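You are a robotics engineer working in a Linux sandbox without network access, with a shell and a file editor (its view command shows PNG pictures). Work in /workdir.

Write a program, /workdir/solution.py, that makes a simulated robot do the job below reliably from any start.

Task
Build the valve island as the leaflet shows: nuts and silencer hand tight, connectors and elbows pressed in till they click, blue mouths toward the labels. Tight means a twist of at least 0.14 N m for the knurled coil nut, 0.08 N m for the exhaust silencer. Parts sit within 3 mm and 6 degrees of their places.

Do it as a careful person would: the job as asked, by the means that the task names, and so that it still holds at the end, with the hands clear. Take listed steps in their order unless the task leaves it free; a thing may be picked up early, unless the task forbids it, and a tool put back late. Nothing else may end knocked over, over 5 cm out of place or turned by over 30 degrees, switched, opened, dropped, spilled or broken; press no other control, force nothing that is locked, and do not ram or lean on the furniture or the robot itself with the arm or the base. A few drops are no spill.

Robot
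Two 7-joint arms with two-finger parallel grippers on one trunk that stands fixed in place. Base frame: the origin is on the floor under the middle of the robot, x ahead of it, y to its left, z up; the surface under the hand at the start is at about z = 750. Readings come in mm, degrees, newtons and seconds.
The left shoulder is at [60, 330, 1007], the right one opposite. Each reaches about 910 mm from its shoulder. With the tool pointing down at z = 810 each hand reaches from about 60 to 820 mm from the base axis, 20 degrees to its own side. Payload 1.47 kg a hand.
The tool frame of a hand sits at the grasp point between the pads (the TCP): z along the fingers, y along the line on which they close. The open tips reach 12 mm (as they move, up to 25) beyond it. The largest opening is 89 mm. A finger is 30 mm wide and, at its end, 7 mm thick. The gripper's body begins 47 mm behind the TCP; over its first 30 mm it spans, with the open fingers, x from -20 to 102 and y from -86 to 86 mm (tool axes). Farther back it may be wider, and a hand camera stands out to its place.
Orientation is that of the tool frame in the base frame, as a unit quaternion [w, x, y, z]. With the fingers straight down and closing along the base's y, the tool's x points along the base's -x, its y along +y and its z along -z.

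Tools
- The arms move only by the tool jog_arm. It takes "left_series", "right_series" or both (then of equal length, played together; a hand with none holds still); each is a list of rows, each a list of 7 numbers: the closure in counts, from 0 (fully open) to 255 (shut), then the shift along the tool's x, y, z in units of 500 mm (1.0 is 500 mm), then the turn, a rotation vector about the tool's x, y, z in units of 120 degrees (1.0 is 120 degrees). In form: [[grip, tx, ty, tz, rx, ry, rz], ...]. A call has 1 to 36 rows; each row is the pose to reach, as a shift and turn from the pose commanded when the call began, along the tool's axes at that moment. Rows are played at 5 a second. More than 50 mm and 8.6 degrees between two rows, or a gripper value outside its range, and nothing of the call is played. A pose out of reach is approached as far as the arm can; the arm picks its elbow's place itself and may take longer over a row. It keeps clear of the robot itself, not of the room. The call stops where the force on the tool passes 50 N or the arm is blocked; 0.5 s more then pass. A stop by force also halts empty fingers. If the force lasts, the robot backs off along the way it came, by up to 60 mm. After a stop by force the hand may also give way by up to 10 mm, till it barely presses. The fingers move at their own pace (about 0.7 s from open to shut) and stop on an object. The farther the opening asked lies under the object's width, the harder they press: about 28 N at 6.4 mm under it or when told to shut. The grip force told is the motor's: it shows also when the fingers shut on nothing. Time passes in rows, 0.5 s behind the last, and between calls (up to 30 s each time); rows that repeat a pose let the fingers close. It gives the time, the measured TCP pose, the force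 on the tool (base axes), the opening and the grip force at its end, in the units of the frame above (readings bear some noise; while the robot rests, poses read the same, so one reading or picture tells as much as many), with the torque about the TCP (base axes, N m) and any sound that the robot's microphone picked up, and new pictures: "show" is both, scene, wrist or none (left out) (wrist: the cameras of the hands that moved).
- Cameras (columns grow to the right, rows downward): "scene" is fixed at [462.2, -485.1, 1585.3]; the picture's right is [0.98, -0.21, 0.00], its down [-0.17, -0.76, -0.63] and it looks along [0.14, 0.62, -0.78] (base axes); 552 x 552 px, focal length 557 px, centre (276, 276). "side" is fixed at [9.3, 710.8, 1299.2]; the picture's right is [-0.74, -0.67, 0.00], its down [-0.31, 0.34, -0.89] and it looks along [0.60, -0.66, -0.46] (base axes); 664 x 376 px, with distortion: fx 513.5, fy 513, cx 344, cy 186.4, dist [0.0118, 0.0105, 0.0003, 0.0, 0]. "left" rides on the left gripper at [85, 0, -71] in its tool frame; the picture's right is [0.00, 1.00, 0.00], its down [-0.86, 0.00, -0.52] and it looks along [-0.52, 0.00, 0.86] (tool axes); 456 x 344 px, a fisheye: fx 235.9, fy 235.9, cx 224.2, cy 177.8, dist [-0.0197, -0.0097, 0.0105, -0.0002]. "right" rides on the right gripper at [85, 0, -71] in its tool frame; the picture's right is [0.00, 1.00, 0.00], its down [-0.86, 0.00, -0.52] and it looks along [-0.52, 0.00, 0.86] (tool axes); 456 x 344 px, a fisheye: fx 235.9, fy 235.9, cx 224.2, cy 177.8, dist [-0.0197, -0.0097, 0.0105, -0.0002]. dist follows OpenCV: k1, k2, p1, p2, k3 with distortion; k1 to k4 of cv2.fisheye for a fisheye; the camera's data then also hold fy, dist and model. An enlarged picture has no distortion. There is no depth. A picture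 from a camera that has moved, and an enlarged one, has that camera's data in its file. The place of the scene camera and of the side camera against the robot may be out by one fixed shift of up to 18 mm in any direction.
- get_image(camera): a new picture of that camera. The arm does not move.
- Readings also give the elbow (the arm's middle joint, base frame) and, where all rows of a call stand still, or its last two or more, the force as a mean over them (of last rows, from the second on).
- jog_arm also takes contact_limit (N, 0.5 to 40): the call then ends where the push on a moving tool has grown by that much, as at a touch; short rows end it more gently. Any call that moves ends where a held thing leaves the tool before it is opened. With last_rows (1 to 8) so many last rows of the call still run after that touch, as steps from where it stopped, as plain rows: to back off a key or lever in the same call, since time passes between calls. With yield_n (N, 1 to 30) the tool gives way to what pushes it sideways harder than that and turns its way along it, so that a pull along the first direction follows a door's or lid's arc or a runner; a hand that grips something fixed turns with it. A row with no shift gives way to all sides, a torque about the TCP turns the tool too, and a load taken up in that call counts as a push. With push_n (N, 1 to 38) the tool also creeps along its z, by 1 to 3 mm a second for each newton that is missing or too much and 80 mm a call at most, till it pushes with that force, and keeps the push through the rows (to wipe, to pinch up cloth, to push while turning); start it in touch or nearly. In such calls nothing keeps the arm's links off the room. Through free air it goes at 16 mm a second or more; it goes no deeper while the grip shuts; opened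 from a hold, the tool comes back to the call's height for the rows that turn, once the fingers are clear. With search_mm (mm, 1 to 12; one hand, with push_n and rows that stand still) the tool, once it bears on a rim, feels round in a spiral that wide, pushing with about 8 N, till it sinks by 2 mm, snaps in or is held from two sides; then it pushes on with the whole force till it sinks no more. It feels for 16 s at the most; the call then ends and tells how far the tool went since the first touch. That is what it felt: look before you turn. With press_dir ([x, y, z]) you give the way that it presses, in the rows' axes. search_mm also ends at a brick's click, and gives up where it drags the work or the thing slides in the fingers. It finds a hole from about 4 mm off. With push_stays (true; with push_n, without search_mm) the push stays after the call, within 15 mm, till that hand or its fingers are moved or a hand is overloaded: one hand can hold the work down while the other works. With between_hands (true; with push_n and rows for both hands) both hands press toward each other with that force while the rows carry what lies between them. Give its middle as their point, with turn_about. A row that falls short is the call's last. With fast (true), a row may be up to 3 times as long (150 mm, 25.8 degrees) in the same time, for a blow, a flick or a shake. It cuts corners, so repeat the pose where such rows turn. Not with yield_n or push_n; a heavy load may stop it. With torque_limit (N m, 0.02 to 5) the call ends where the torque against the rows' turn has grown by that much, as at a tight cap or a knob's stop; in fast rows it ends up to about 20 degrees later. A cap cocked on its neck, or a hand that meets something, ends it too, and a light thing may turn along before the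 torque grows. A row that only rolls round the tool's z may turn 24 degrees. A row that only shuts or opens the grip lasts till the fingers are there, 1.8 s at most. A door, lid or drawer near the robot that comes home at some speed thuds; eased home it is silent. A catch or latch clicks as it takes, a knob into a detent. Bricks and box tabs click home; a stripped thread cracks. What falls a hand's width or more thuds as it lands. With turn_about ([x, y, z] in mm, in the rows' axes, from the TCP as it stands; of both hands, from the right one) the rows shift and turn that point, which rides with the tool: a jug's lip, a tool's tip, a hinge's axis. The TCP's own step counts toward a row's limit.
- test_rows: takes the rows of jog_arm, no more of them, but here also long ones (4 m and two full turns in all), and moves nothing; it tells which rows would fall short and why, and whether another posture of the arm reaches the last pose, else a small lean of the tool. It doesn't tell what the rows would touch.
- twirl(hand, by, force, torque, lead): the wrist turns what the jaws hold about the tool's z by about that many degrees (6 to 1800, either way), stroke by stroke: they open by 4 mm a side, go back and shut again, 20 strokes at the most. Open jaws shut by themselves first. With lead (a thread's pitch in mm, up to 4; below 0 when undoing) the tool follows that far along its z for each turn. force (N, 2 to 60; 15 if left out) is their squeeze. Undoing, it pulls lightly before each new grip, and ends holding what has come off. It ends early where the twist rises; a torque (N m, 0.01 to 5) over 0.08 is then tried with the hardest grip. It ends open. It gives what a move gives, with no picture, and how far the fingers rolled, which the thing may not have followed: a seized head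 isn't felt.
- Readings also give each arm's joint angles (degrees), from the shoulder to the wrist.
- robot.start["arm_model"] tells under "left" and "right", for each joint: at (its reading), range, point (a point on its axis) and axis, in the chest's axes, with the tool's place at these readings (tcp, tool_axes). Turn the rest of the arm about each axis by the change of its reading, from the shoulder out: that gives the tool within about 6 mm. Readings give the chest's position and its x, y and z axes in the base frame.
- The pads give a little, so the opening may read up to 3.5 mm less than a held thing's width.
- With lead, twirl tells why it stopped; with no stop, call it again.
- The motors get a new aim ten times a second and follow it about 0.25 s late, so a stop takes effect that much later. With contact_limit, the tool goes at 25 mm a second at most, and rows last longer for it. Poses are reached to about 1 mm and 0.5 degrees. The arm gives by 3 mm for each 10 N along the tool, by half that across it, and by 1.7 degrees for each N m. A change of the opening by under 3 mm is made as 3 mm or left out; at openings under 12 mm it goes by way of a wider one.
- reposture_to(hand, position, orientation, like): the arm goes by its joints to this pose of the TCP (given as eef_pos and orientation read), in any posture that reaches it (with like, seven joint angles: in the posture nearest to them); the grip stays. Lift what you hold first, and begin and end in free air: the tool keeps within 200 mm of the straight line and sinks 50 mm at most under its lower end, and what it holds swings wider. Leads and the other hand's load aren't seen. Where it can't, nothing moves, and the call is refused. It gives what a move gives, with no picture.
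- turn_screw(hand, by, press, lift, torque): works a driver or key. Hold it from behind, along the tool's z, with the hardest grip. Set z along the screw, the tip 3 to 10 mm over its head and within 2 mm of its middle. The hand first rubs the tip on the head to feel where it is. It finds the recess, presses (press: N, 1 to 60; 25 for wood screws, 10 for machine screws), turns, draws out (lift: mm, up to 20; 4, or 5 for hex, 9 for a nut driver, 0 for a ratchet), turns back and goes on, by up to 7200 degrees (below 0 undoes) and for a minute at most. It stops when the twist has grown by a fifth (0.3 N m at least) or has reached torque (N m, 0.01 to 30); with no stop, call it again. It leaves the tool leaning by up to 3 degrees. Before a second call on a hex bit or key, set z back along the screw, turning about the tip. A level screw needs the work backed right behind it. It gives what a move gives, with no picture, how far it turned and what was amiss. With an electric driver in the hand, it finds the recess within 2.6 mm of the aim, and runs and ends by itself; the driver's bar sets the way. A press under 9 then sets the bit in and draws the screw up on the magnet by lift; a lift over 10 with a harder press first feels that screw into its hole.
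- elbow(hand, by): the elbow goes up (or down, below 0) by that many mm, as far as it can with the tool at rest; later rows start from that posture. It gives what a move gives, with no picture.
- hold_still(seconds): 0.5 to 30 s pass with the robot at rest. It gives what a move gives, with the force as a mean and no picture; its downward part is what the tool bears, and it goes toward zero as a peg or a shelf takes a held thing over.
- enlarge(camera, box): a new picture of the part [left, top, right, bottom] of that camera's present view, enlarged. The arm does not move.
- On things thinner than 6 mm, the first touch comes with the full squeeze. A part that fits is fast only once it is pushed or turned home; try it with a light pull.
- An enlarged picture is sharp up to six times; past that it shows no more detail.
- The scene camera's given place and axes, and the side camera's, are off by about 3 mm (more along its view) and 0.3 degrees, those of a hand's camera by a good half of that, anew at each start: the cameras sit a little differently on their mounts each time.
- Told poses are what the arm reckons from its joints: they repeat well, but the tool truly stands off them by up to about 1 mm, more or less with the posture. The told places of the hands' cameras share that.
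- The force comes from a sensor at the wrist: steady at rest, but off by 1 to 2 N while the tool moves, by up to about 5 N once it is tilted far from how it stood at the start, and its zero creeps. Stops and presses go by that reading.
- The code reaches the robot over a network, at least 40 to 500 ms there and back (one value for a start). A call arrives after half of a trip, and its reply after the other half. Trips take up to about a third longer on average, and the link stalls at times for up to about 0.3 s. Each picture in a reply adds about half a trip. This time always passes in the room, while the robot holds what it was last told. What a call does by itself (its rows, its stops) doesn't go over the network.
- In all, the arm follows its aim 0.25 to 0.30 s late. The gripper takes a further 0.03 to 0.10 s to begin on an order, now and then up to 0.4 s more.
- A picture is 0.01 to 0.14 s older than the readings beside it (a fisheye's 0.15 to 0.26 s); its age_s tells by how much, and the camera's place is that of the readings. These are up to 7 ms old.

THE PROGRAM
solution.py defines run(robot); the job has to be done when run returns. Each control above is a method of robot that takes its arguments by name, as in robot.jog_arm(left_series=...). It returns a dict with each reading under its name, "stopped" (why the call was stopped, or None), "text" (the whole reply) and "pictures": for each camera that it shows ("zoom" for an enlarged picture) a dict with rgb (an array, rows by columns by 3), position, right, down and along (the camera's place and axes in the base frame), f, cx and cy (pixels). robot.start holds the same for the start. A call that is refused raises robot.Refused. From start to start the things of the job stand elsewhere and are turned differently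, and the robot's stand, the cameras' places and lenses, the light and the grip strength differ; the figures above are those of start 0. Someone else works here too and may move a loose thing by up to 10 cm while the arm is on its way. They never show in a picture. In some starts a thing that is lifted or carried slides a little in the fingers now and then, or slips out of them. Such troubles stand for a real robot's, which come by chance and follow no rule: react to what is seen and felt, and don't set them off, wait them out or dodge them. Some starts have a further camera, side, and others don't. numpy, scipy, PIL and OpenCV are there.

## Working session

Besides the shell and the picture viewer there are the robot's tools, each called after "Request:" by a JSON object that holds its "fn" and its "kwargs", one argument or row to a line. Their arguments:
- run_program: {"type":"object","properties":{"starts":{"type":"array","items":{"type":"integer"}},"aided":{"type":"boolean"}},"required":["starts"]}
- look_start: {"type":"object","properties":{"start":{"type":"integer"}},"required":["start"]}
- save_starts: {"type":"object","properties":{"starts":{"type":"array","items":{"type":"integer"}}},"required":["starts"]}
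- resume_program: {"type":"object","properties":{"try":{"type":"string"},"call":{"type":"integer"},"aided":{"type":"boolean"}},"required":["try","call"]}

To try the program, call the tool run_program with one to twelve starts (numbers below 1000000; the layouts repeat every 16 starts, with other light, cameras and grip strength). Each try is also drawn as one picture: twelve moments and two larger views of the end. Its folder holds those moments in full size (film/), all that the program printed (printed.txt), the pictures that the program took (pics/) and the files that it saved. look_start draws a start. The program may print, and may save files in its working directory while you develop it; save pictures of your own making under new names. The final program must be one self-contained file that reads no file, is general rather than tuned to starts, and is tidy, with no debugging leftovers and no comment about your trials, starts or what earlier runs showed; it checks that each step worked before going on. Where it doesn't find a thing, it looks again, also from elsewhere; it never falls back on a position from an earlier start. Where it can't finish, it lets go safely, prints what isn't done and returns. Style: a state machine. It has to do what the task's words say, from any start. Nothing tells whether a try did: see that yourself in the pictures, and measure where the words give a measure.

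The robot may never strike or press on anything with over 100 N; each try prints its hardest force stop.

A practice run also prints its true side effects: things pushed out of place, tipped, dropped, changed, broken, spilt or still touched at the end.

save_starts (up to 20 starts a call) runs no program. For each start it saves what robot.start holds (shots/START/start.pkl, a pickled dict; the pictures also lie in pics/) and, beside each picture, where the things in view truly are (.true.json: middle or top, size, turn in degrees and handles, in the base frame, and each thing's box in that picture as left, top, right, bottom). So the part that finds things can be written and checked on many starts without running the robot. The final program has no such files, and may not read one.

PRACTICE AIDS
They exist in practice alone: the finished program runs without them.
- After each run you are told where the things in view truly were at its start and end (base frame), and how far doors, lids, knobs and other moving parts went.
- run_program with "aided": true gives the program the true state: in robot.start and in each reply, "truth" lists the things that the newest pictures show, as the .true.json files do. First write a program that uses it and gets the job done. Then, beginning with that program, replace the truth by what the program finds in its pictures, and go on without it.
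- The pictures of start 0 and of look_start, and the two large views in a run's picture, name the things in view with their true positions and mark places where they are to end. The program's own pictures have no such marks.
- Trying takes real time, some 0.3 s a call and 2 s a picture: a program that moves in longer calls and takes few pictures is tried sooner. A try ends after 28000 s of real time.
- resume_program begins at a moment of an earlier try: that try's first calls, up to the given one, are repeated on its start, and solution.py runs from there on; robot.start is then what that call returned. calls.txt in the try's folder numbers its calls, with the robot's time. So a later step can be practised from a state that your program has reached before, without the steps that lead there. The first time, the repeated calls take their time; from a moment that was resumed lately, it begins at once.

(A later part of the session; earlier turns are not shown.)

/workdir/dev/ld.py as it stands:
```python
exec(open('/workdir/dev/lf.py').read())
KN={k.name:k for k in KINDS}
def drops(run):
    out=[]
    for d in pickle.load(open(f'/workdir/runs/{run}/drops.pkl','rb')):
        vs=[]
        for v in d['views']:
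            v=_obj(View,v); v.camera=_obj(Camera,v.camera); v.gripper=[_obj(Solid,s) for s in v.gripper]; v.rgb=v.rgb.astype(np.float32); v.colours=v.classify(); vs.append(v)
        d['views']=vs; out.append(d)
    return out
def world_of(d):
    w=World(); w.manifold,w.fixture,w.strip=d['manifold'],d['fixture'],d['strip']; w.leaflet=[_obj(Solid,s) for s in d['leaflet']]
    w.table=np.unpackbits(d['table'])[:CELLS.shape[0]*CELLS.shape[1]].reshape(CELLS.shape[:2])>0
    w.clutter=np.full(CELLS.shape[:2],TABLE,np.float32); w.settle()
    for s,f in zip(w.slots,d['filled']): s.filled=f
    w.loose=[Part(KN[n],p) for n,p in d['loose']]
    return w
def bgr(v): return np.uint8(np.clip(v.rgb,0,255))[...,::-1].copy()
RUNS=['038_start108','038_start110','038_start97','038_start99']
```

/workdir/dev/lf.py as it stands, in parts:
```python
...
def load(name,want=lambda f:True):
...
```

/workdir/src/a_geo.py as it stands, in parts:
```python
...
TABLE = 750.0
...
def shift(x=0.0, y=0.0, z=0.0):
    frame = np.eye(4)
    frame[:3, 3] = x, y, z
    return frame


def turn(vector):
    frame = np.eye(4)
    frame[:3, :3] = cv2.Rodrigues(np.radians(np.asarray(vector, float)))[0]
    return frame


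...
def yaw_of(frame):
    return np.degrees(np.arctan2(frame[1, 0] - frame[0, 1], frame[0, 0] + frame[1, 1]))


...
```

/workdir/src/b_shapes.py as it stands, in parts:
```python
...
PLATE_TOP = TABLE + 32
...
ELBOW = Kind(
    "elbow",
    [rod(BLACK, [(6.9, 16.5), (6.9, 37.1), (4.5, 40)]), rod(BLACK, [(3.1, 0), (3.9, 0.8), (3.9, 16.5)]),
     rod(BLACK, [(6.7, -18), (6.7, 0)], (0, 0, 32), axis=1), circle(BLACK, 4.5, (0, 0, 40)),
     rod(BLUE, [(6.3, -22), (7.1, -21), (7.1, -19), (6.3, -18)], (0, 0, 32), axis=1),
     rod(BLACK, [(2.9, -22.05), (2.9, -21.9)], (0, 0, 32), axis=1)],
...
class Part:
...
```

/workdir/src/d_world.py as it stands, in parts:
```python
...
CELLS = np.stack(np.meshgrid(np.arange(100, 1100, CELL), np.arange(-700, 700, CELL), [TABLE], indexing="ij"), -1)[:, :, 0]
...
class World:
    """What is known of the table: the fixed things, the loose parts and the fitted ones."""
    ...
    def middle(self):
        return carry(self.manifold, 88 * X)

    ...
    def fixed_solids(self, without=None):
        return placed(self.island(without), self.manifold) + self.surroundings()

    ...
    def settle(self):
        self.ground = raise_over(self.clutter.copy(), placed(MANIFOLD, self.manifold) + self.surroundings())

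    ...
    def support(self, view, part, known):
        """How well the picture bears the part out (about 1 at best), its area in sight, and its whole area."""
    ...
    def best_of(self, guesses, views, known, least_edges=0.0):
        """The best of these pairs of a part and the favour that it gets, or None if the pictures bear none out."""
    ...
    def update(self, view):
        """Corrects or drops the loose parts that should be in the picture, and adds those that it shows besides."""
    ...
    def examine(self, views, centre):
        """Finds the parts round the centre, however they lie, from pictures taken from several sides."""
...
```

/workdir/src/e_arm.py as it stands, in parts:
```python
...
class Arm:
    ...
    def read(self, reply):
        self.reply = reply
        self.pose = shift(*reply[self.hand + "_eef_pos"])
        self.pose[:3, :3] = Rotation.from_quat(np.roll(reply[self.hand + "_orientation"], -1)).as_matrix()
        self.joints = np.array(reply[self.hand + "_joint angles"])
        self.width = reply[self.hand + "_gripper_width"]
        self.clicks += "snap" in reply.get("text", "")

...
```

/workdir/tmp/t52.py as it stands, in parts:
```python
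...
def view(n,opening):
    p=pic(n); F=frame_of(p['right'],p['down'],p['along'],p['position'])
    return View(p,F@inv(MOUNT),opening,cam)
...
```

View /workdir/tmp/o.png

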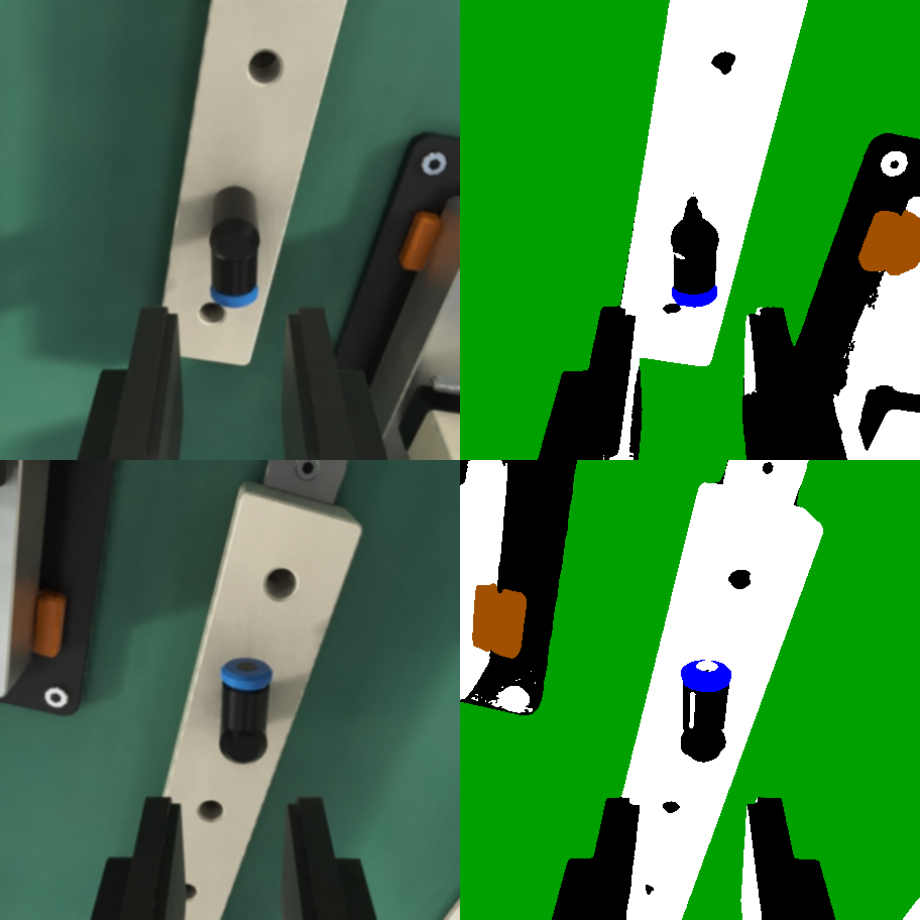

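```bash
cd /workdir; cat > tmp/t53.py <<'E'
exec(open('/workdir/tmp/t52.py').read().split("if __name__")[0])
w=World(); w.fixture=w.manifold=shift(562,62,PLATE_TOP)@turn(-90*Z); w.strip=pickle.load(open('/workdir/tmp/strip183.pkl','rb'))
w.table=(CELLS[...,0]>260)&(CELLS[...,0]<850); w.clutter=np.full(CELLS.shape[:2],TABLE,np.float32); w.settle()
for s in w.slots[:-1]: s.filled=True
oj=World.judge
def judge(self,part,views,known):
    p0=part.middle; out=oj(self,part,views,known)
    print('   judge',part.kind.name,part.middle.round(1),part.up,'yaw',round(yaw_of(part.pose)),'lodged',part.lodged,np.round(out,2),[np.round(self.support(v,part,known),2).tolist() for v in views][:1]); return out
World.judge=judge
show=lambda: print([(p.kind.name,p.middle.round(1).tolist(),round(yaw_of(p.pose)),p.lodged) for p in w.loose])
vs=[view(n,88.8) for n in (1175,1178,1181)]
w.examine(vs,np.array([679,-127,776.])); show()
S=[p for p in w.loose if p.kind is ELBOW][0]
for n in (1186,1202,1217,1120):
    v=view(n,22); w.loose=[]; print(n); w.update(v); show()
    print('  as sought'); w.best_of([(Part(ELBOW,S.pose),1)],[v],w.fixed_solids())
E
python3 tmp/t53.py
```

```text
   judge connector [ 829.8 -216.7  761. ] [1. 0. 0.] yaw -134 lodged False [586.84   0.03] [[1.11, 1001.64, 1001.64]]
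   judge connector [ 831.9 -205.   761. ] [1. 0. 0.] yaw 152 lodged False [601.51   0.04] [[1.13, 984.66, 984.66]]
   judge connector [ 814.1 -227.9  761. ] [1. 0. 0.] yaw -58 lodged False [556.51   0.04] [[1.03, 989.38, 989.38]]
   judge connector [ 838.6 -210.7  763.5] [0. 0. 1.] yaw 136 lodged False [506.56   0.05] [[0.95, 973.34, 973.34]]
   judge connector [ 836.9 -207.2  763.5] [0. 0. 1.] yaw 45 lodged False [505.08   0.05] [[0.95, 972.4, 972.4]]
   judge connector [ 820.3 -225.   763.4] [0. 1. 0.] yaw 47 lodged False [537.09   0.03] [[1.14, 899.78, 899.78]]
   judge connector [ 829.8 -197.8  763.4] [0. 1. 0.] yaw 121 lodged False [547.41   0.03] [[1.14, 910.15, 910.15]]
   judge connector [ 815.5 -226.7  763.4] [0. 1. 0.] yaw -151 lodged False [494.9    0.02] [[1.04, 923.35, 923.35]]
   judge connector [ 815.1 -227.2  763.5] [-0. -0. -1.] yaw 0 lodged False [581.24   0.02] [[1.15, 974.29, 974.29]]
   judge connector [ 813.1 -226.1  763.5] [-0. -0. -1.] yaw 180 lodged False [606.47   0.04] [[1.15, 985.6, 985.6]]
   judge connector [ 831.  -171.6  761. ] [1. 0. 0.] yaw 162 lodged False [616.51   0.05] [[1.13, 985.6, 985.6]]
   judge connector [ 832.9 -161.6  761. ] [1. 0. 0.] yaw -121 lodged False [606.22   0.04] [[1.12, 1008.24, 1008.24]]
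   judge connector [ 832.4 -165.9  761. ] [1. 0. 0.] yaw 39 lodged False [583.77   0.06] [[1.02, 1013.9, 1013.9]]
   judge connector [ 834.7 -164.7  763.5] [0. 0. 1.] yaw 40 lodged False [492.23   0.04] [[0.94, 972.4, 972.4]]
   judge connector [ 831.4 -169.7  763.5] [0. 0. 1.] yaw 151 lodged False [477.95   0.02] [[0.95, 962.97, 962.97]]
   judge connector [ 834.4 -168.5  763.4] [0. 1. 0.] yaw 40 lodged False [578.98   0.05] [[1.12, 942.22, 942.22]]
   judge connector [ 831.  -163.2  763.4] [0. 1. 0.] yaw 151 lodged False [562.11   0.03] [[1.13, 935.62, 935.62]]
   judge connector [ 823.5 -163.8  763.4] [0. 1. 0.] yaw -13 lodged False [517.73   0.03] [[1.05, 927.13, 927.13]]
   judge connector [ 831.5 -169.7  763.5] [-0. -0. -1.] yaw 180 lodged False [677.4   0.1] [[1.14, 991.26, 991.26]]
   judge connector [ 831.7 -165.4  763.5] [-0. -0. -1.] yaw -90 lodged False [682.53   0.09] [[1.14, 1009.18, 1009.18]]
   judge connector [ 838.4 -113.9  761. ] [1. 0. 0.] yaw 159 lodged False [617.82   0.02] [[1.13, 1045.97, 1045.97]]
   judge connector [ 833.3 -113.2  761. ] [1. 0. 0.] yaw -116 lodged False [611.91   0.02] [[1.12, 1037.48, 1037.48]]
   judge connector [ 831.2 -115.   761. ] [1. 0. 0.] yaw 88 lodged False [546.16   0.01] [[1.05, 1023.33, 1023.33]]
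   judge connector [ 829.9 -114.3  763.5] [0. 0. 1.] yaw 46 lodged False [471.54   0.01] [[0.94, 975.23, 975.23]]
   judge connector [ 835.1 -115.3  763.5] [0. 0. 1.] yaw 157 lodged False [499.71   0.02] [[0.95, 1000.69, 1000.69]]
   judge connector [ 833.6 -112.7  763.4] [0. 1. 0.] yaw 157 lodged False [583.82   0.03] [[1.14, 971.46, 971.46]]
   judge connector [ 835.5 -112.5  763.4] [0. 1. 0.] yaw 61 lodged False [575.32   0.02] [[1.13, 979.0, 979.0]]
   judge connector [ 828.1 -114.1  763.4] [0. 1. 0.] yaw -134 lodged False [523.96   0.01] [[1.05, 967.68, 967.68]]
   judge connector [ 830.  -113.8  763.5] [-0. -0. -1.] yaw -90 lodged False [635.21   0.03] [[1.14, 1041.25, 1041.25]]
   judge connector [ 834.  -111.7  763.5] [-0. -0. -1.] yaw 0 lodged False [646.38   0.04] [[1.14, 1046.91, 1046.91]]
   judge connector [ 830.1 -112.7  763.5] [-0. -0. -1.] yaw 0 lodged False [608.14   0.01] [[1.14, 1037.48, 1037.48]]
   judge connector [841.1 -75.1 761. ] [1. 0. 0.] yaw -104 lodged False [635.26   0.02] [[1.13, 1083.69, 1083.69]]
   judge connector [840.1 -75.8 761. ] [1. 0. 0.] yaw 164 lodged False [630.27   0.02] [[1.13, 1083.69, 1083.69]]
   judge connector [840.8 -79.  761. ] [1. 0. 0.] yaw 93 lodged False [624.49   0.05] [[1.05, 1081.81, 1082.75]]
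   judge connector [840.7 -78.8 763.5] [0. 0. 1.] yaw 77 lodged False [519.91   0.02] [[0.95, 1046.91, 1047.85]]
   judge connector [840.8 -76.  763.5] [0. 0. 1.] yaw 166 lodged False [518.85   0.02] [[0.95, 1046.91, 1049.74]]
   judge connector [841.2 -77.5 763.5] [0. 0. 1.] yaw 14 lodged False [509.21   0.03] [[0.95, 1021.44, 1023.33]]
   judge connector [839.7 -76.  763.4] [0. 1. 0.] yaw 164 lodged False [607.8    0.02] [[1.14, 1021.44, 1024.27]]
   judge connector [840.9 -78.5 763.4] [0. 1. 0.] yaw 78 lodged False [614.58   0.03] [[1.14, 1022.39, 1022.39]]
   judge connector [839.9 -82.6 763.4] [0. 1. 0.] yaw 17 lodged False [592.29   0.06] [[1.05, 1004.47, 1004.47]]
   judge connector [842.2 -76.8 763.5] [-0. -0. -1.] yaw 0 lodged False [703.98   0.06] [[1.14, 1097.84, 1097.84]]
   judge connector [840.5 -80.  763.5] [-0. -0. -1.] yaw -90 lodged False [653.79   0.02] [[1.14, 1092.18, 1092.18]]
   judge connector [842.  -76.3 763.5] [-0. -0. -1.] yaw 0 lodged False [702.97   0.06] [[1.14, 1097.84, 1097.84]]
   judge connector [823.6 -44.2 761. ] [1. 0. 0.] yaw -93 lodged False [807.58   0.16] [[1.13, 1089.35, 1089.35]]
   judge connector [823.2 -53.  761. ] [1. 0. 0.] yaw 177 lodged False [1023.73    0.36] [[1.13, 1060.11, 1085.58]]
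   judge connector [819.7 -48.5 761. ] [1. 0. 0.] yaw -11 lodged False [724.4    0.14] [[1.03, 1098.78, 1098.78]]
   judge connector [823.6 -44.2 763.5] [0. 0. 1.] yaw 83 lodged False [678.27   0.17] [[0.95, 1065.77, 1065.77]]
   judge connector [831.7 -43.3 763.5] [0. 0. 1.] yaw 3 lodged False [544.81   0.02] [[0.97, 1078.03, 1078.03]]
   judge connector [831.5 -43.9 763.5] [0. 0. 1.] yaw 161 lodged False [539.42   0.04] [[0.95, 1056.34, 1056.34]]
   judge connector [823.6 -50.5 763.4] [0. 1. 0.] yaw 86 lodged False [873.09   0.24] [[1.14, 1025.22, 1025.22]]
   judge connector [820.7 -52.2 763.4] [0. 1. 0.] yaw 176 lodged False [780.61   0.19] [[1.14, 1000.69, 1019.56]]
   judge connector [819.6 -50.3 763.4] [0. 1. 0.] yaw -107 lodged False [701.28   0.14] [[1.04, 1045.97, 1045.97]]
   judge connector [821.2 -43.9 763.5] [-0. -0. -1.] yaw 180 lodged False [796.16   0.13] [[1.14, 1110.1, 1110.1]]
   judge connector [818.2 -53.7 763.5] [-0. -0. -1.] yaw 0 lodged False [784.77   0.14] [[1.14, 1070.49, 1085.58]]
   judge connector [818.5 -50.8 763.5] [-0. -0. -1.] yaw 90 lodged False [781.87   0.13] [[1.14, 1086.52, 1086.52]]
   judge connector [835.   16.7 761. ] [1. 0. 0.] yaw -91 lodged False [754.53   0.04] [[1.14, 1215.73, 1215.73]]
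   judge connector [835.8  18.  761. ] [1. 0. 0.] yaw -163 lodged False [756.48   0.05] [[1.14, 1200.64, 1200.64]]
   judge connector [834.1  18.2 763.5] [0. 0. 1.] yaw 94 lodged False [625.38   0.05] [[0.97, 1171.41, 1171.41]]
   judge connector [835.1  16.1 763.5] [0. 0. 1.] yaw 17 lodged False [600.69   0.03] [[0.96, 1164.8, 1164.8]]
   judge connector [838.2  16.6 763.5] [0. 0. 1.] yaw 164 lodged False [572.76   0.03] [[0.96, 1129.91, 1129.91]]
   judge connector [835.5  16.9 763.4] [0. 1. 0.] yaw 88 lodged False [750.24   0.06] [[1.14, 1162.92, 1162.92]]
   judge connector [832.   17.9 763.4] [0. 1. 0.] yaw -163 lodged False [702.78   0.04] [[1.13, 1156.32, 1156.32]]
   judge connector [835.3  17.5 763.4] [0. 1. 0.] yaw 15 lodged False [678.57   0.06] [[1.03, 1180.84, 1180.84]]
   judge connector [832.5  15.8 763.5] [-0. -0. -1.] yaw 0 lodged False [774.38   0.05] [[1.15, 1228.94, 1228.94]]
   judge connector [832.7  16.  763.5] [-0. -0. -1.] yaw 0 lodged False [780.76   0.06] [[1.15, 1220.45, 1220.45]]
   judge connector [836.2  16.5 763.5] [-0. -0. -1.] yaw 0 lodged False [736.18   0.05] [[1.15, 1166.69, 1166.69]]
   judge connector [ 816.9 -235.6  761. ] [1. 0. 0.] yaw 137 lodged False [657.17   0.1 ] [[1.13, 974.29, 974.29]]
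   judge connector [ 821.2 -235.7  761. ] [1. 0. 0.] yaw -148 lodged False [580.2    0.02] [[1.12, 990.32, 990.32]]
   judge connector [ 816.  -235.4  761. ] [1. 0. 0.] yaw 44 lodged False [534.49   0.02] [[1.04, 987.49, 987.49]]
   judge connector [ 817.3 -236.3  763.5] [0. 0. 1.] yaw 138 lodged False [460.97   0.02] [[0.95, 940.33, 940.33]]
   judge connector [ 819.8 -235.2  763.5] [0. 0. 1.] yaw 46 lodged False [449.17   0.02] [[0.94, 927.13, 927.13]]
   judge connector [ 820.5 -234.5  763.4] [0. 1. 0.] yaw 44 lodged False [546.5    0.03] [[1.14, 906.38, 907.32]]
   judge connector [ 828.8 -233.9  763.4] [0. 1. 0.] yaw 122 lodged False [553.36   0.03] [[1.13, 930.9, 930.9]]
   judge connector [ 819.4 -234.9  763.4] [0. 1. 0.] yaw 178 lodged False [501.85   0.02] [[1.07, 902.61, 902.61]]
   judge connector [ 815.4 -235.2  763.5] [-0. -0. -1.] yaw 0 lodged False [580.27   0.02] [[1.15, 979.94, 979.94]]
   judge connector [ 817.3 -233.6  763.5] [-0. -0. -1.] yaw 180 lodged False [600.73   0.04] [[1.15, 975.23, 981.83]]
   judge connector [ 817.7 -141.7  761. ] [1. 0. 0.] yaw -93 lodged False [745.82   0.23] [[1.1, 929.96, 961.08]]
   judge connector [ 817.8 -142.9  761. ] [1. 0. 0.] yaw 176 lodged False [908.83   0.37] [[1.13, 929.01, 965.8]]
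   judge connector [ 833.7 -143.6  761. ] [1. 0. 0.] yaw 89 lodged False [541.99   0.04] [[1.08, 940.33, 997.86]]
   judge connector [ 818.  -142.   763.5] [0. 0. 1.] yaw 85 lodged False [611.82   0.23] [[0.92, 904.49, 910.15]]
   judge connector [ 815.  -143.4  763.5] [0. 0. 1.] yaw 176 lodged False [642.07   0.28] [[0.94, 884.69, 923.35]]
   judge connector [ 815.  -142.7  763.5] [0. 0. 1.] yaw -3 lodged False [646.37   0.28] [[0.94, 891.29, 925.24]]
   judge connector [ 817.9 -143.9  763.4] [0. 1. 0.] yaw 85 lodged False [820.77   0.34] [[1.14, 860.16, 875.25]]
   judge connector [ 815.5 -139.4  763.4] [0. 1. 0.] yaw 175 lodged False [695.95   0.21] [[1.1, 896.95, 906.38]]
   judge connector [ 815.1 -143.9  763.4] [0. 1. 0.] yaw -4 lodged False [675.89   0.22] [[1.04, 897.89, 918.64]]
   judge connector [ 815.3 -143.3  763.5] [-0. -0. -1.] yaw 0 lodged False [699.2    0.16] [[1.14, 929.96, 942.22]]
   judge connector [ 812.8 -145.   763.5] [-0. -0. -1.] yaw -90 lodged False [720.28   0.2 ] [[1.14, 901.66, 963.91]]
   judge connector [ 812.8 -143.5  763.5] [-0. -0. -1.] yaw 0 lodged False [718.3    0.19] [[1.14, 915.81, 966.74]]
   judge connector [ 814.5 -198.2  761. ] [1. 0. 0.] yaw 177 lodged False [595.03   0.5 ] [[1.14, 520.62, 901.66]]
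   judge connector [ 811.8 -198.3  763.5] [0. 0. 1.] yaw -3 lodged False [315.14   0.35] [[0.56, 659.27, 868.65]]
   judge connector [ 810.4 -196.   763.4] [0. 1. 0.] yaw 61 lodged False [363.67   0.19] [[0.9, 581.93, 862.99]]
   judge connector [ 809.2 -194.5  763.4] [0. 1. 0.] yaw 133 lodged False [322.83   0.11] [[0.86, 614.94, 879.03]]
   judge connector [ 809.3 -192.9  763.4] [0. 1. 0.] yaw -170 lodged False [328.22   0.15] [[0.89, 565.9, 865.82]]
   judge connector [ 809.8 -194.5  763.5] [-0. -0. -1.] yaw 0 lodged False [441.47   0.23] [[1.14, 525.34, 902.61]]
   judge connector [ 809.6 -197.   763.5] [-0. -0. -1.] yaw 0 lodged False [440.34   0.24] [[1.14, 519.68, 902.61]]
   judge connector [834.7 -15.7 761. ] [1. 0. 0.] yaw -91 lodged False [756.47   0.08] [[1.13, 1145.94, 1161.03]]
   judge connector [845.1 -18.1 761. ] [1. 0. 0.] yaw -165 lodged False [757.3   0.1] [[1.13, 1118.59, 1151.6]]
   judge connector [834.7 -18.9 761. ] [1. 0. 0.] yaw 102 lodged False [707.51   0.11] [[1.04, 1128.96, 1148.77]]
   judge connector [833.3 -16.9 763.5] [0. 0. 1.] yaw 88 lodged False [581.15   0.06] [[0.96, 1080.86, 1116.7]]
   judge connector [843.3 -17.3 763.5] [0. 0. 1.] yaw 14 lodged False [603.43   0.07] [[0.95, 1107.27, 1125.19]]
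   judge connector [844.9 -16.6 763.5] [0. 0. 1.] yaw 168 lodged False [582.55   0.05] [[0.94, 1124.25, 1128.02]]
   judge connector [836.7 -19.7 763.4] [0. 1. 0.] yaw 89 lodged False [699.31   0.07] [[1.14, 1071.43, 1103.5]]
   judge connector [838.  -16.5 763.4] [0. 1. 0.] yaw 167 lodged False [691.74   0.07] [[1.13, 1068.6, 1096.9]]
   judge connector [833.4 -21.5 763.4] [0. 1. 0.] yaw 16 lodged False [658.32   0.09] [[1.03, 1081.81, 1109.16]]
   judge connector [833.9 -19.  763.5] [-0. -0. -1.] yaw 0 lodged False [817.52   0.13] [[1.14, 1136.51, 1150.66]]
   judge connector [846.4 -20.5 763.5] [-0. -0. -1.] yaw 0 lodged False [825.18   0.14] [[1.1, 1179.89, 1187.44]]
   judge connector [847.  -18.1 763.5] [-0. -0. -1.] yaw 0 lodged False [811.06   0.14] [[1.1, 1165.75, 1165.75]]
   judge connector [831.6  55.1 761. ] [1. 0. 0.] yaw -163 lodged False [1004.05    0.2 ] [[1.14, 1252.52, 1261.01]]
   judge connector [829.8  59.7 761. ] [1. 0. 0.] yaw -94 lodged False [1014.59    0.2 ] [[1.14, 1261.01, 1261.01]]
   judge connector [824.7  56.7 761. ] [1. 0. 0.] yaw -3 lodged False [817.86   0.14] [[1.02, 1251.57, 1254.4]]
   judge connector [829.7  54.6 763.5] [0. 0. 1.] yaw 87 lodged False [837.62   0.2 ] [[0.97, 1222.34, 1229.88]]
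   judge connector [829.   59.8 763.5] [0. 0. 1.] yaw 15 lodged False [753.4    0.13] [[0.97, 1239.31, 1239.31]]
   judge connector [827.3  60.2 763.5] [0. 0. 1.] yaw 176 lodged False [875.64   0.24] [[0.98, 1205.36, 1205.36]]
   judge connector [831.1  54.8 763.4] [0. 1. 0.] yaw 105 lodged False [992.23   0.21] [[1.14, 1224.22, 1224.22]]
   judge connector [826.9  52.  763.4] [0. 1. 0.] yaw -163 lodged False [944.73   0.2 ] [[1.14, 1173.29, 1209.13]]
   judge connector [824.8  55.5 763.4] [0. 1. 0.] yaw -95 lodged False [831.94   0.15] [[1.03, 1237.43, 1237.43]]
   judge connector [828.1  51.  763.5] [-0. -0. -1.] yaw 0 lodged False [907.78   0.13] [[1.14, 1265.72, 1265.72]]
   judge connector [829.6  53.2 763.5] [-0. -0. -1.] yaw 0 lodged False [948.76   0.14] [[1.14, 1287.41, 1287.41]]
   judge connector [824.7  54.6 763.5] [-0. -0. -1.] yaw -90 lodged False [979.8    0.19] [[1.15, 1248.75, 1248.75]]
   judge connector [833.4 119.8 761. ] [1. 0. 0.] yaw -93 lodged False [1123.75    0.22] [[1.14, 1370.41, 1370.41]]
   judge connector [835.8 117.2 761. ] [1. 0. 0.] yaw -169 lodged False [1072.67    0.19] [[1.14, 1366.64, 1366.64]]
   judge connector [833.6 117.3 763.5] [0. 0. 1.] yaw 88 lodged False [980.02   0.24] [[0.98, 1344.0, 1344.0]]
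   judge connector [832.6 105.8 763.5] [0. 0. 1.] yaw 18 lodged False [804.5    0.12] [[0.98, 1326.08, 1326.08]]
   judge connector [829.8 103.1 763.5] [0. 0. 1.] yaw 177 lodged False [992.18   0.3 ] [[0.98, 1277.04, 1277.04]]
   judge connector [831.3 119.3 763.4] [0. 1. 0.] yaw -166 lodged False [1069.9     0.19] [[1.14, 1359.1, 1359.1]]
   judge connector [832.6 101.9 763.4] [0. 1. 0.] yaw 86 lodged False [1175.3     0.29] [[1.13, 1314.77, 1314.77]]
   judge connector [830.4 110.1 763.5] [-0. -0. -1.] yaw 0 lodged False [1100.62    0.19] [[1.14, 1393.99, 1393.99]]
   judge connector [831.6 116.  763.5] [-0. -0. -1.] yaw 0 lodged False [1245.73    0.3 ] [[1.14, 1360.04, 1360.04]]
   judge connector [ 820.  -105.7  761. ] [1. 0. 0.] yaw 176 lodged False [789.79   0.5 ] [[1.14, 693.22, 1015.78]]
   judge connector [817.2 -94.2 761. ] [1. 0. 0.] yaw -136 lodged False [471.26   0.13] [[0.94, 797.91, 984.66]]
   judge connector [817.9 -94.8 763.5] [0. 0. 1.] yaw -3 lodged False [447.73   0.28] [[0.71, 804.52, 991.26]]
< truncated lines 132-274 >
...-1.] yaw 70 lodged True [1589.07    0.25] [[1.14, 658.33, 865.82]]
   judge connector [ 808.1 -200.4  766.3] [-0. -0. -1.] yaw 1 lodged True [1306.63    0.16] [[1.14, 597.02, 989.38]]
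   judge connector [ 806.8 -197.9  766.1] [-0. -0. -1.] yaw 120 lodged True [1510.87    0.22] [[1.14, 633.8, 896.95]]
   judge connector [ 807.7 -198.5  764.5] [-0. -0. -1.] yaw -136 lodged True [1446.69    0.21] [[1.14, 599.85, 911.09]]
   judge connector [ 801.7 -204.7  769.8] [-1. -0. -0.] yaw -148 lodged True [1199.66    0.13] [[0.96, 692.28, 932.79]]
   judge connector [ 813.2 -230.6  761. ] [1. 0. 0.] yaw 180 lodged False [2458.36    0.26] [[1.13, 919.58, 923.35]]
   judge connector [ 810.9 -228.8  763.5] [0. 0. 1.] yaw -4 lodged False [1831.26    0.2 ] [[0.92, 873.37, 886.57]]
   judge connector [ 811.  -230.1  763.4] [0. 1. 0.] yaw 1 lodged False [1947.99    0.16] [[1.09, 857.33, 871.48]]
   judge connector [ 809.5 -228.6  763.5] [-0. -0. -1.] yaw 0 lodged False [1972.29    0.1 ] [[1.15, 905.43, 925.24]]
   judge connector [ 813.  -228.3  763.7] [1. 0. 0.] yaw -175 lodged True [2572.73    0.27] [[1.13, 945.05, 969.57]]
   judge connector [ 813.  -228.6  763.6] [-1. -0. -0.] yaw 8 lodged True [2573.25    0.27] [[1.13, 948.82, 969.57]]
   judge connector [ 808.2 -231.2  764.2] [-0. -0. -1.] yaw 140 lodged True [2097.93    0.12] [[1.15, 1014.84, 1024.27]]
   judge connector [ 807.6 -229.2  764. ] [-0. -0. -1.] yaw -21 lodged True [2255.29    0.18] [[1.15, 952.59, 962.02]]
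   judge connector [ 807.7 -228.7  763.6] [-0. -0. -1.] yaw 142 lodged True [2281.51    0.18] [[1.15, 972.4, 986.55]]
   judge connector [ 808.1 -231.2  764.7] [-0. -0. -1.] yaw -35 lodged True [2073.42    0.11] [[1.15, 1000.69, 1015.78]]
   judge connector [ 812.  -225.6  763.1] [-1. -0. -0.] yaw 61 lodged True [2110.92    0.14] [[1.14, 971.46, 1020.5]]
   judge connector [ 811.6 -231.9  762.7] [1. 0. 0.] yaw 101 lodged True [2003.43    0.11] [[1.13, 988.43, 1016.73]]
   judge connector [ 813.7 -232.7  761. ] [1. 0. 0.] yaw 177 lodged False [2471.49    0.26] [[1.13, 932.79, 932.79]]
   judge connector [ 811.  -228.6  763.5] [0. 0. 1.] yaw -4 lodged False [1825.23    0.2 ] [[0.92, 872.42, 886.57]]
   judge connector [ 814.1 -225.9  763.4] [0. 1. 0.] yaw 87 lodged False [2315.52    0.29] [[1.14, 784.71, 816.78]]
   judge connector [ 809.5 -228.   763.5] [-0. -0. -1.] yaw -5 lodged False [1966.58    0.1 ] [[1.15, 897.89, 924.3]]
   judge connector [ 813.2 -227.9  763.3] [1. 0. 0.] yaw -170 lodged True [2527.05    0.26] [[1.13, 938.45, 971.46]]
   judge connector [ 813.  -229.4  763.7] [-1. -0. -0.] yaw 7 lodged True [2516.1     0.25] [[1.13, 959.19, 969.57]]
   judge connector [ 808.  -227.7  763.3] [-0. -0. -1.] yaw -95 lodged True [2312.38    0.18] [[1.15, 987.49, 1012.96]]
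   judge connector [ 808.4 -231.2  763.9] [-0. -0. -1.] yaw 139 lodged True [2141.09    0.14] [[1.15, 1011.07, 1023.33]]
   judge connector [ 812.3 -226.3  764.3] [1. 0. 0.] yaw -130 lodged True [2070.94    0.13] [[1.14, 972.4, 1012.96]]
   judge connector [ 807.9 -228.   763.4] [-0. -0. -1.] yaw 123 lodged True [2301.26    0.18] [[1.15, 981.83, 1001.64]]
   judge connector [ 811.9 -226.   763. ] [-1. -0. -0.] yaw 65 lodged True [2094.79    0.14] [[1.14, 993.15, 1027.1]]
   judge connector [ 812.2 -234.4  763. ] [-1. -0. -0.] yaw -80 lodged True [1994.24    0.11] [[1.12, 983.72, 998.81]]
   judge connector [ 809.  -189.3  761. ] [1. 0. 0.] yaw -63 lodged False [801.8    0.09] [[0.79, 650.78, 954.48]]
   judge connector [ 812.  -197.   763.5] [0. 0. 1.] yaw -8 lodged False [796.93   0.19] [[0.59, 659.27, 871.48]]
   judge connector [ 808.9 -184.4  763.4] [0. 1. 0.] yaw -159 lodged False [803.36   0.13] [[0.86, 562.12, 882.8]]
   judge connector [ 808.7 -225.8  763.5] [-0. -0. -1.] yaw -12 lodged False [1920.31    0.1 ] [[1.14, 876.2, 932.79]]
   judge connector [ 808.7 -189.2  764.5] [-0. -0. -1.] yaw 51 lodged True [1510.93    0.31] [[1.14, 576.27, 930.9]]
   judge connector [ 807.6 -182.4  766.3] [-0. -0. -1.] yaw 121 lodged True [1412.97    0.26] [[1.14, 572.5, 899.78]]
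   judge connector [ 807.1 -188.7  763.4] [1. 0. 0.] yaw 0 lodged True [1124.69    0.23] [[1.01, 586.65, 883.74]]
   judge connector [ 809.5 -192.4  765.1] [-1. -0. -0.] yaw 32 lodged True [1016.62    0.11] [[1.02, 580.04, 967.68]]
   judge connector [ 809.8 -189.4  767.4] [1. 0. 0.] yaw -153 lodged True [1466.79    0.33] [[0.96, 610.23, 915.81]]
   judge connector [ 808.1 -194.4  770.1] [-1. -0. -0.] yaw -36 lodged True [1602.89    0.41] [[0.97, 620.6, 929.01]]
   judge connector [ 805.7 -187.7  769.5] [-0. -1. -0.] yaw -126 lodged True [1448.08    0.33] [[1.14, 572.5, 841.3]]
   judge connector [ 810.1 -188.6  766.5] [-0. -0. -1.] yaw 140 lodged True [1428.44    0.34] [[1.14, 518.74, 968.63]]
   judge connector [ 813.9 -230.1  761. ] [1. 0. 0.] yaw 177 lodged False [2553.88    0.28] [[1.13, 921.47, 927.13]]
   judge connector [ 810.7 -232.5  763.5] [0. 0. 1.] yaw 177 lodged False [1895.79    0.23] [[0.93, 892.23, 892.23]]
   judge connector [ 813.8 -229.8  763.4] [0. 1. 0.] yaw 87 lodged False [2338.2    0.3] [[1.14, 822.44, 822.44]]
   judge connector [ 809.4 -229.   763.5] [-0. -0. -1.] yaw -7 lodged False [1995.9     0.11] [[1.15, 910.15, 926.18]]
   judge connector [ 807.7 -231.6  765.2] [-0. -0. -1.] yaw 143 lodged True [2211.85    0.16] [[1.14, 1012.96, 1020.5]]
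   judge connector [ 812.6 -229.8  764.6] [1. 0. 0.] yaw -180 lodged True [2597.49    0.3 ] [[1.13, 939.39, 947.88]]
   judge connector [ 808.4 -230.9  764. ] [-0. -0. -1.] yaw -39 lodged True [2199.1     0.15] [[1.15, 1006.35, 1026.16]]
   judge connector [ 811.4 -232.4  765.7] [1. 0. 0.] yaw 125 lodged True [2532.17    0.26] [[1.14, 1015.78, 1015.78]]
   judge connector [ 807.4 -229.5  763.5] [-0. -0. -1.] yaw 158 lodged True [2374.54    0.22] [[1.14, 968.63, 976.17]]
   judge connector [ 810.9 -233.4  764.4] [-1. -0. -0.] yaw -93 lodged True [2127.98    0.15] [[1.13, 998.81, 1013.9]]
   judge connector [ 811.4 -229.2  759.8] [-0. -0. -1.] yaw 28 lodged True [2322.41    0.21] [[1.15, 961.08, 965.8]]
   judge connector [ 806.8 -228.7  765.9] [-0. -0. -1.] yaw -80 lodged True [2329.33    0.19] [[1.15, 1007.3, 1019.56]]
   judge connector [ 813.7 -232.7  761. ] [1. 0. 0.] yaw 176 lodged False [2476.12    0.27] [[1.13, 930.9, 930.9]]
   judge connector [ 810.7 -233.2  763.5] [0. 0. 1.] yaw -3 lodged False [1878.42    0.22] [[0.93, 891.29, 891.29]]
   judge connector [ 811.1 -232.8  763.4] [0. 1. 0.] yaw -3 lodged False [1862.98    0.13] [[1.09, 865.82, 865.82]]
   judge connector [ 809.4 -229.7  763.5] [-0. -0. -1.] yaw 0 lodged False [2004.08    0.12] [[1.15, 917.7, 926.18]]
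   judge connector [ 808.2 -230.7  764.5] [-0. -0. -1.] yaw 140 lodged True [2165.79    0.14] [[1.15, 1003.52, 1024.27]]
   judge connector [ 813.9 -231.5  762.1] [-1. -0. -0.] yaw 2 lodged True [2389.18    0.22] [[1.14, 975.23, 975.23]]
   judge connector [ 813.  -230.2  763.3] [1. 0. 0.] yaw -165 lodged True [2580.81    0.27] [[1.13, 991.26, 992.21]]
   judge connector [ 808.2 -231.7  764.4] [-0. -0. -1.] yaw -36 lodged True [2182.38    0.15] [[1.15, 1016.73, 1022.39]]
   judge connector [ 812.  -229.5  758.3] [-0. -0. -1.] yaw -149 lodged True [2394.87    0.23] [[1.15, 962.02, 965.8]]
   judge connector [ 811.3 -226.9  763.6] [-0. -0. -1.] yaw 42 lodged True [2089.02    0.13] [[1.14, 985.6, 1009.18]]
   judge connector [ 811.  -231.   766.5] [1. 0. 0.] yaw 122 lodged True [2611.24    0.28] [[1.14, 1000.69, 1004.47]]
   judge connector [ 812.  -233.3  758.9] [-1. -0. -0.] yaw -74 lodged True [2139.36    0.16] [[1.12, 950.71, 950.71]]
   judge connector [ 813.8 -231.6  761. ] [1. 0. 0.] yaw 177 lodged False [2571.21    0.29] [[1.13, 929.96, 929.96]]
   judge connector [ 810.7 -232.6  763.5] [0. 0. 1.] yaw -4 lodged False [1876.36    0.22] [[0.93, 890.34, 890.34]]
   judge connector [ 810.6 -233.5  763.4] [0. 1. 0.] yaw 2 lodged False [1869.33    0.13] [[1.1, 877.14, 877.14]]
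   judge connector [ 809.4 -229.   763.5] [-0. -0. -1.] yaw -176 lodged False [1989.3     0.11] [[1.15, 910.15, 926.18]]
   judge connector [ 812.2 -229.7  763.9] [-1. -0. -0.] yaw 21 lodged True [2618.44    0.29] [[1.13, 994.09, 996.92]]
   judge connector [ 809.6 -227.8  762.2] [-0. -0. -1.] yaw -160 lodged True [2087.91    0.12] [[1.15, 988.43, 1010.13]]
   judge connector [ 807.8 -228.7  763.5] [-0. -0. -1.] yaw 120 lodged True [2393.78    0.21] [[1.15, 993.15, 1006.35]]
   judge connector [ 808.2 -233.5  763.9] [-0. -0. -1.] yaw -51 lodged True [2083.22    0.13] [[1.15, 1026.16, 1026.16]]
   judge connector [ 807.6 -228.   764.6] [-0. -0. -1.] yaw 89 lodged True [2133.82    0.15] [[1.14, 957.31, 1017.67]]
   judge connector [ 809.4 -226.1  763.3] [-0. -0. -1.] yaw -152 lodged True [2300.88    0.21] [[1.15, 937.5, 964.85]]
   judge connector [ 812.5 -227.6  764.2] [-1. -0. -0.] yaw 47 lodged True [2072.5     0.14] [[1.14, 981.83, 1012.01]]
   judge connector [ 810.7 -229.   767.3] [-1. -0. -0.] yaw -55 lodged True [2750.83    0.34] [[1.14, 959.19, 1008.24]]
   judge connector [ 813.8 -231.5  761. ] [1. 0. 0.] yaw 176 lodged False [2542.23    0.28] [[1.13, 927.13, 927.13]]
   judge connector [ 810.7 -232.6  763.5] [0. 0. 1.] yaw -4 lodged False [1872.31    0.22] [[0.93, 890.34, 890.34]]
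   judge connector [ 811.1 -232.9  763.4] [0. 1. 0.] yaw -3 lodged False [1848.78    0.13] [[1.09, 866.77, 866.77]]
   judge connector [ 809.4 -229.   763.5] [-0. -0. -1.] yaw -7 lodged False [1980.45    0.11] [[1.15, 910.15, 926.18]]
   judge connector [ 812.8 -229.2  764.1] [1. 0. 0.] yaw -175 lodged True [2625.09    0.29] [[1.13, 957.31, 967.68]]
   judge connector [ 808.  -231.6  764.5] [-0. -0. -1.] yaw 137 lodged True [2169.32    0.15] [[1.15, 1021.44, 1024.27]]
   judge connector [ 809.4 -228.4  762.4] [-0. -0. -1.] yaw 178 lodged True [2088.12    0.12] [[1.15, 999.75, 1011.07]]
   judge connector [ 813.2 -231.3  762.6] [-1. -0. -0.] yaw 18 lodged True [2521.75    0.25] [[1.13, 1000.69, 1000.69]]
   judge connector [ 809.6 -229.4  762.8] [-0. -0. -1.] yaw -13 lodged True [2094.66    0.12] [[1.15, 987.49, 991.26]]
   judge connector [ 811.  -230.3  765.2] [1. 0. 0.] yaw 124 lodged True [2869.23    0.37] [[1.13, 979.94, 991.26]]
   judge connector [ 809.9 -233.   762.1] [1. 0. 0.] yaw 118 lodged True [2468.89    0.25] [[1.14, 968.63, 973.34]]
   judge connector [ 810.1 -232.7  761.8] [-1. -0. -0.] yaw -60 lodged True [2524.2     0.27] [[1.15, 966.74, 974.29]]
   judge connector [ 810.1 -163.9  761. ] [1. 0. 0.] yaw -13 lodged False [494.3    0.22] [[0.72, 430.08, 956.37]]
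   judge connector [ 812.7 -165.1  763.5] [0. 0. 1.] yaw 165 lodged False [0.   0.28] [[0.35, 571.56, 919.58]]
   judge connector [ 811.7 -165.7  763.4] [0. 1. 0.] yaw -17 lodged False [564.69   0.31] [[0.71, 409.33, 905.43]]
   judge connector [ 810.6 -166.5  763.5] [-0. -0. -1.] yaw 0 lodged False [811.77   0.32] [[1.06, 371.61, 958.25]]
   judge connector [ 811.4 -164.4  765.2] [-0. -0. -1.] yaw 168 lodged True [1032.56    0.5 ] [[1.14, 338.59, 961.08]]
   judge connector [ 805.5 -164.8  772.2] [-0. -0. -1.] yaw -29 lodged True [920.09   0.51] [[1.13, 365.95, 804.52]]
   judge connector [ 805.8 -165.7  771.6] [-0. -0. -1.] yaw 130 lodged True [879.21   0.41] [[1.14, 342.37, 836.58]]
   judge connector [ 806.9 -166.   770.1] [-0. -0. -1.] yaw 57 lodged True [897.67   0.4 ] [[1.14, 336.71, 918.64]]
   judge connector [ 806.4 -166.3  770.4] [-0. -0. -1.] yaw -106 lodged True [898.41   0.46] [[1.13, 367.83, 869.59]]
   judge connector [ 808.8 -166.3  766.6] [0. 1. 0.] yaw 30 lodged True [1006.26    0.48] [[1.12, 337.65, 839.41]]
   judge connector [ 808.4 -166.6  767.2] [-0. -1. -0.] yaw -152 lodged True [1012.92    0.5 ] [[1.11, 338.59, 837.53]]
   judge connector [ 806.7 -164.2  771.3] [-0. -0. -1.] yaw 167 lodged True [686.42   0.28] [[0.97, 403.67, 941.27]]
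   judge connector [ 850.3 -271.9  761. ] [1. 0. 0.] yaw -169 lodged False [882.9    0.13] [[1.14, 182.97, 1069.54]]
   judge connector [ 848.3 -273.7  763.5] [0. 0. 1.] yaw -167 lodged False [702.26   0.11] [[1.14, 149.96, 1033.7]]
   judge connector [ 845.7 -264.7  763.4] [0. 1. 0.] yaw -177 lodged False [692.51   0.13] [[0.53, 303.7, 1003.52]]
   judge connector [ 842.4 -264.8  763.5] [-0. -0. -1.] yaw 180 lodged False [846.61   0.14] [[1.14, 258.43, 982.77]]
   judge connector [ 845.1 -271.6  764.6] [-0. -0. -1.] yaw 34 lodged True [863.05   0.08] [[1.14, 172.6, 1081.81]]
   judge connector [ 846.9 -272.7  763.8] [-0. -0. -1.] yaw 57 lodged True [884.18   0.12] [[1.14, 107.52, 1106.33]]
   judge connector [ 848.2 -271.5  764.7] [-1. -0. -0.] yaw -4 lodged True [1025.97    0.23] [[1.14, 148.08, 1028.99]]
   judge connector [ 846.  -273.6  764.3] [-0. -0. -1.] yaw -55 lodged True [1040.59    0.23] [[1.14, 159.39, 1104.44]]
   judge connector [ 848.1 -273.4  762.3] [1. 0. 0.] yaw 109 lodged True [870.41   0.13] [[1.14, 182.97, 1080.86]]
   judge connector [ 844.5 -272.7  763.7] [-0. -0. -1.] yaw -146 lodged True [1016.94    0.2 ] [[1.14, 164.11, 1088.41]]
   judge connector [ 844.5 -274.5  767.1] [-0. -0. -1.] yaw 70 lodged True [1133.01    0.35] [[1.14, 142.42, 928.07]]
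   judge connector [ 846.8 -275.6  765. ] [0. 1. 0.] yaw -10 lodged True [898.1    0.13] [[1.14, 136.76, 1070.49]]
[('connector', [831.9, -205.0, 761.0], 152, False), ('connector', [831.0, -171.6, 761.0], 162, False), ('connector', [838.4, -113.9, 761.0], 159, False), ('connector', [841.1, -75.1, 761.0], -104, False), ('connector', [826.2, -49.6, 761.0], 176, False), ('connector', [832.9, 16.2, 761.0], -163, False), ('connector', [820.4, -140.0, 761.0], 176, False), ('connector', [845.1, -18.1, 761.0], -165, False), ('connector', [829.8, 59.7, 761.0], -94, False), ('connector', [833.4, 119.8, 761.0], -93, False), ('connector', [820.0, -105.7, 761.0], 176, False), ('connector', [844.0, -145.4, 763.5], 180, False), ('connector', [821.6, -80.2, 761.0], 176, False), ('connector', [825.4, -15.8, 761.0], 177, False), ('elbow', [678.5, -125.9, 776.0], -170, False), ('connector', [818.6, -271.6, 761.0], -179, False), ('connector', [844.9, -241.8, 761.0], -3, False), ('connector', [808.1, -194.4, 770.1], -36, True), ('connector', [811.0, -230.3, 765.2], 124, True), ('connector', [811.4, -164.4, 765.2], 168, True), ('connector', [844.5, -274.5, 767.1], 70, True)]
1186
[]
  as sought
   judge elbow [ 678.5 -126.1  776. ] [0. 0. 1.] yaw -170 lodged False [0.   0.64] [[0.25, 617.98, 617.98]]
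1202
[]
  as sought
   judge elbow [ 678.6 -126.   776. ] [0. 0. 1.] yaw -170 lodged False [0.   0.61] [[0.23, 620.23, 620.23]]
1217
[]
  as sought
   judge elbow [ 678.6 -126.1  776. ] [0. 0. 1.] yaw -170 lodged False [0.   0.61] [[0.23, 619.11, 619.11]]
1120
   judge elbow [ 678.8 -124.7  776. ] [0. 0. 1.] yaw -167 lodged False [278.15   0.74] [[0.42, 527.76, 527.76]]
[('elbow', [678.8, -124.7, 776.0], -167, False)]
  as sought
   judge elbow [ 678.8 -124.7  776. ] [0. 0. 1.] yaw -167 lodged False [275.84   0.74] [[0.42, 528.89, 528.89]]
```

```bash
cd /workdir; grep -h "^grasp.*-> seat" runs/0{3[5-9],4}*/log.txt | sed -E 's/.* (left|right) ([a-z]+) .*pen([0-9]+).*/\2 \3/' | sort | uniq -c; grep -l "^grasp.*elbow.*-> seat.*pen[23][0-9][0-9]" runs/0*/log.txt; echo; for f in runs/04[13]*/log.txt; do awk '/^reach/{r=$0} /^choose/{if(p~/^reach/) print FILENAME, substr(r,1,110)} /^[a-z]/{p=$0}' $f; done
```

```text
    125 coil 0
      9 coil 200
     84 connector 0
     49 elbow 0
      7 elbow 135
     17 elbow 200
      2 elbow 335
    116 nut 0
     25 silencer 0
runs/029_start6/log.txt
runs/031_start8/log.txt
runs/035_start5/log.txt
runs/036_start13/log.txt
runs/036_start2/log.txt
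runs/037_start103/log.txt
runs/039_start121/log.txt
runs/039_start124/log.txt
runs/041_start145/log.txt
runs/041_start147/log.txt
runs/041_start159/log.txt
runs/043_start162/log.txt
runs/043_start165/log.txt
runs/043_start166/log.txt
runs/043_start168/log.txt

runs/043_start168/log.txt reach t187 cpu29 right coil [493.4 202.7 765. ] up[0. 0. 1.] -> seat [512.3 -33.3 782. ] pen0 
```

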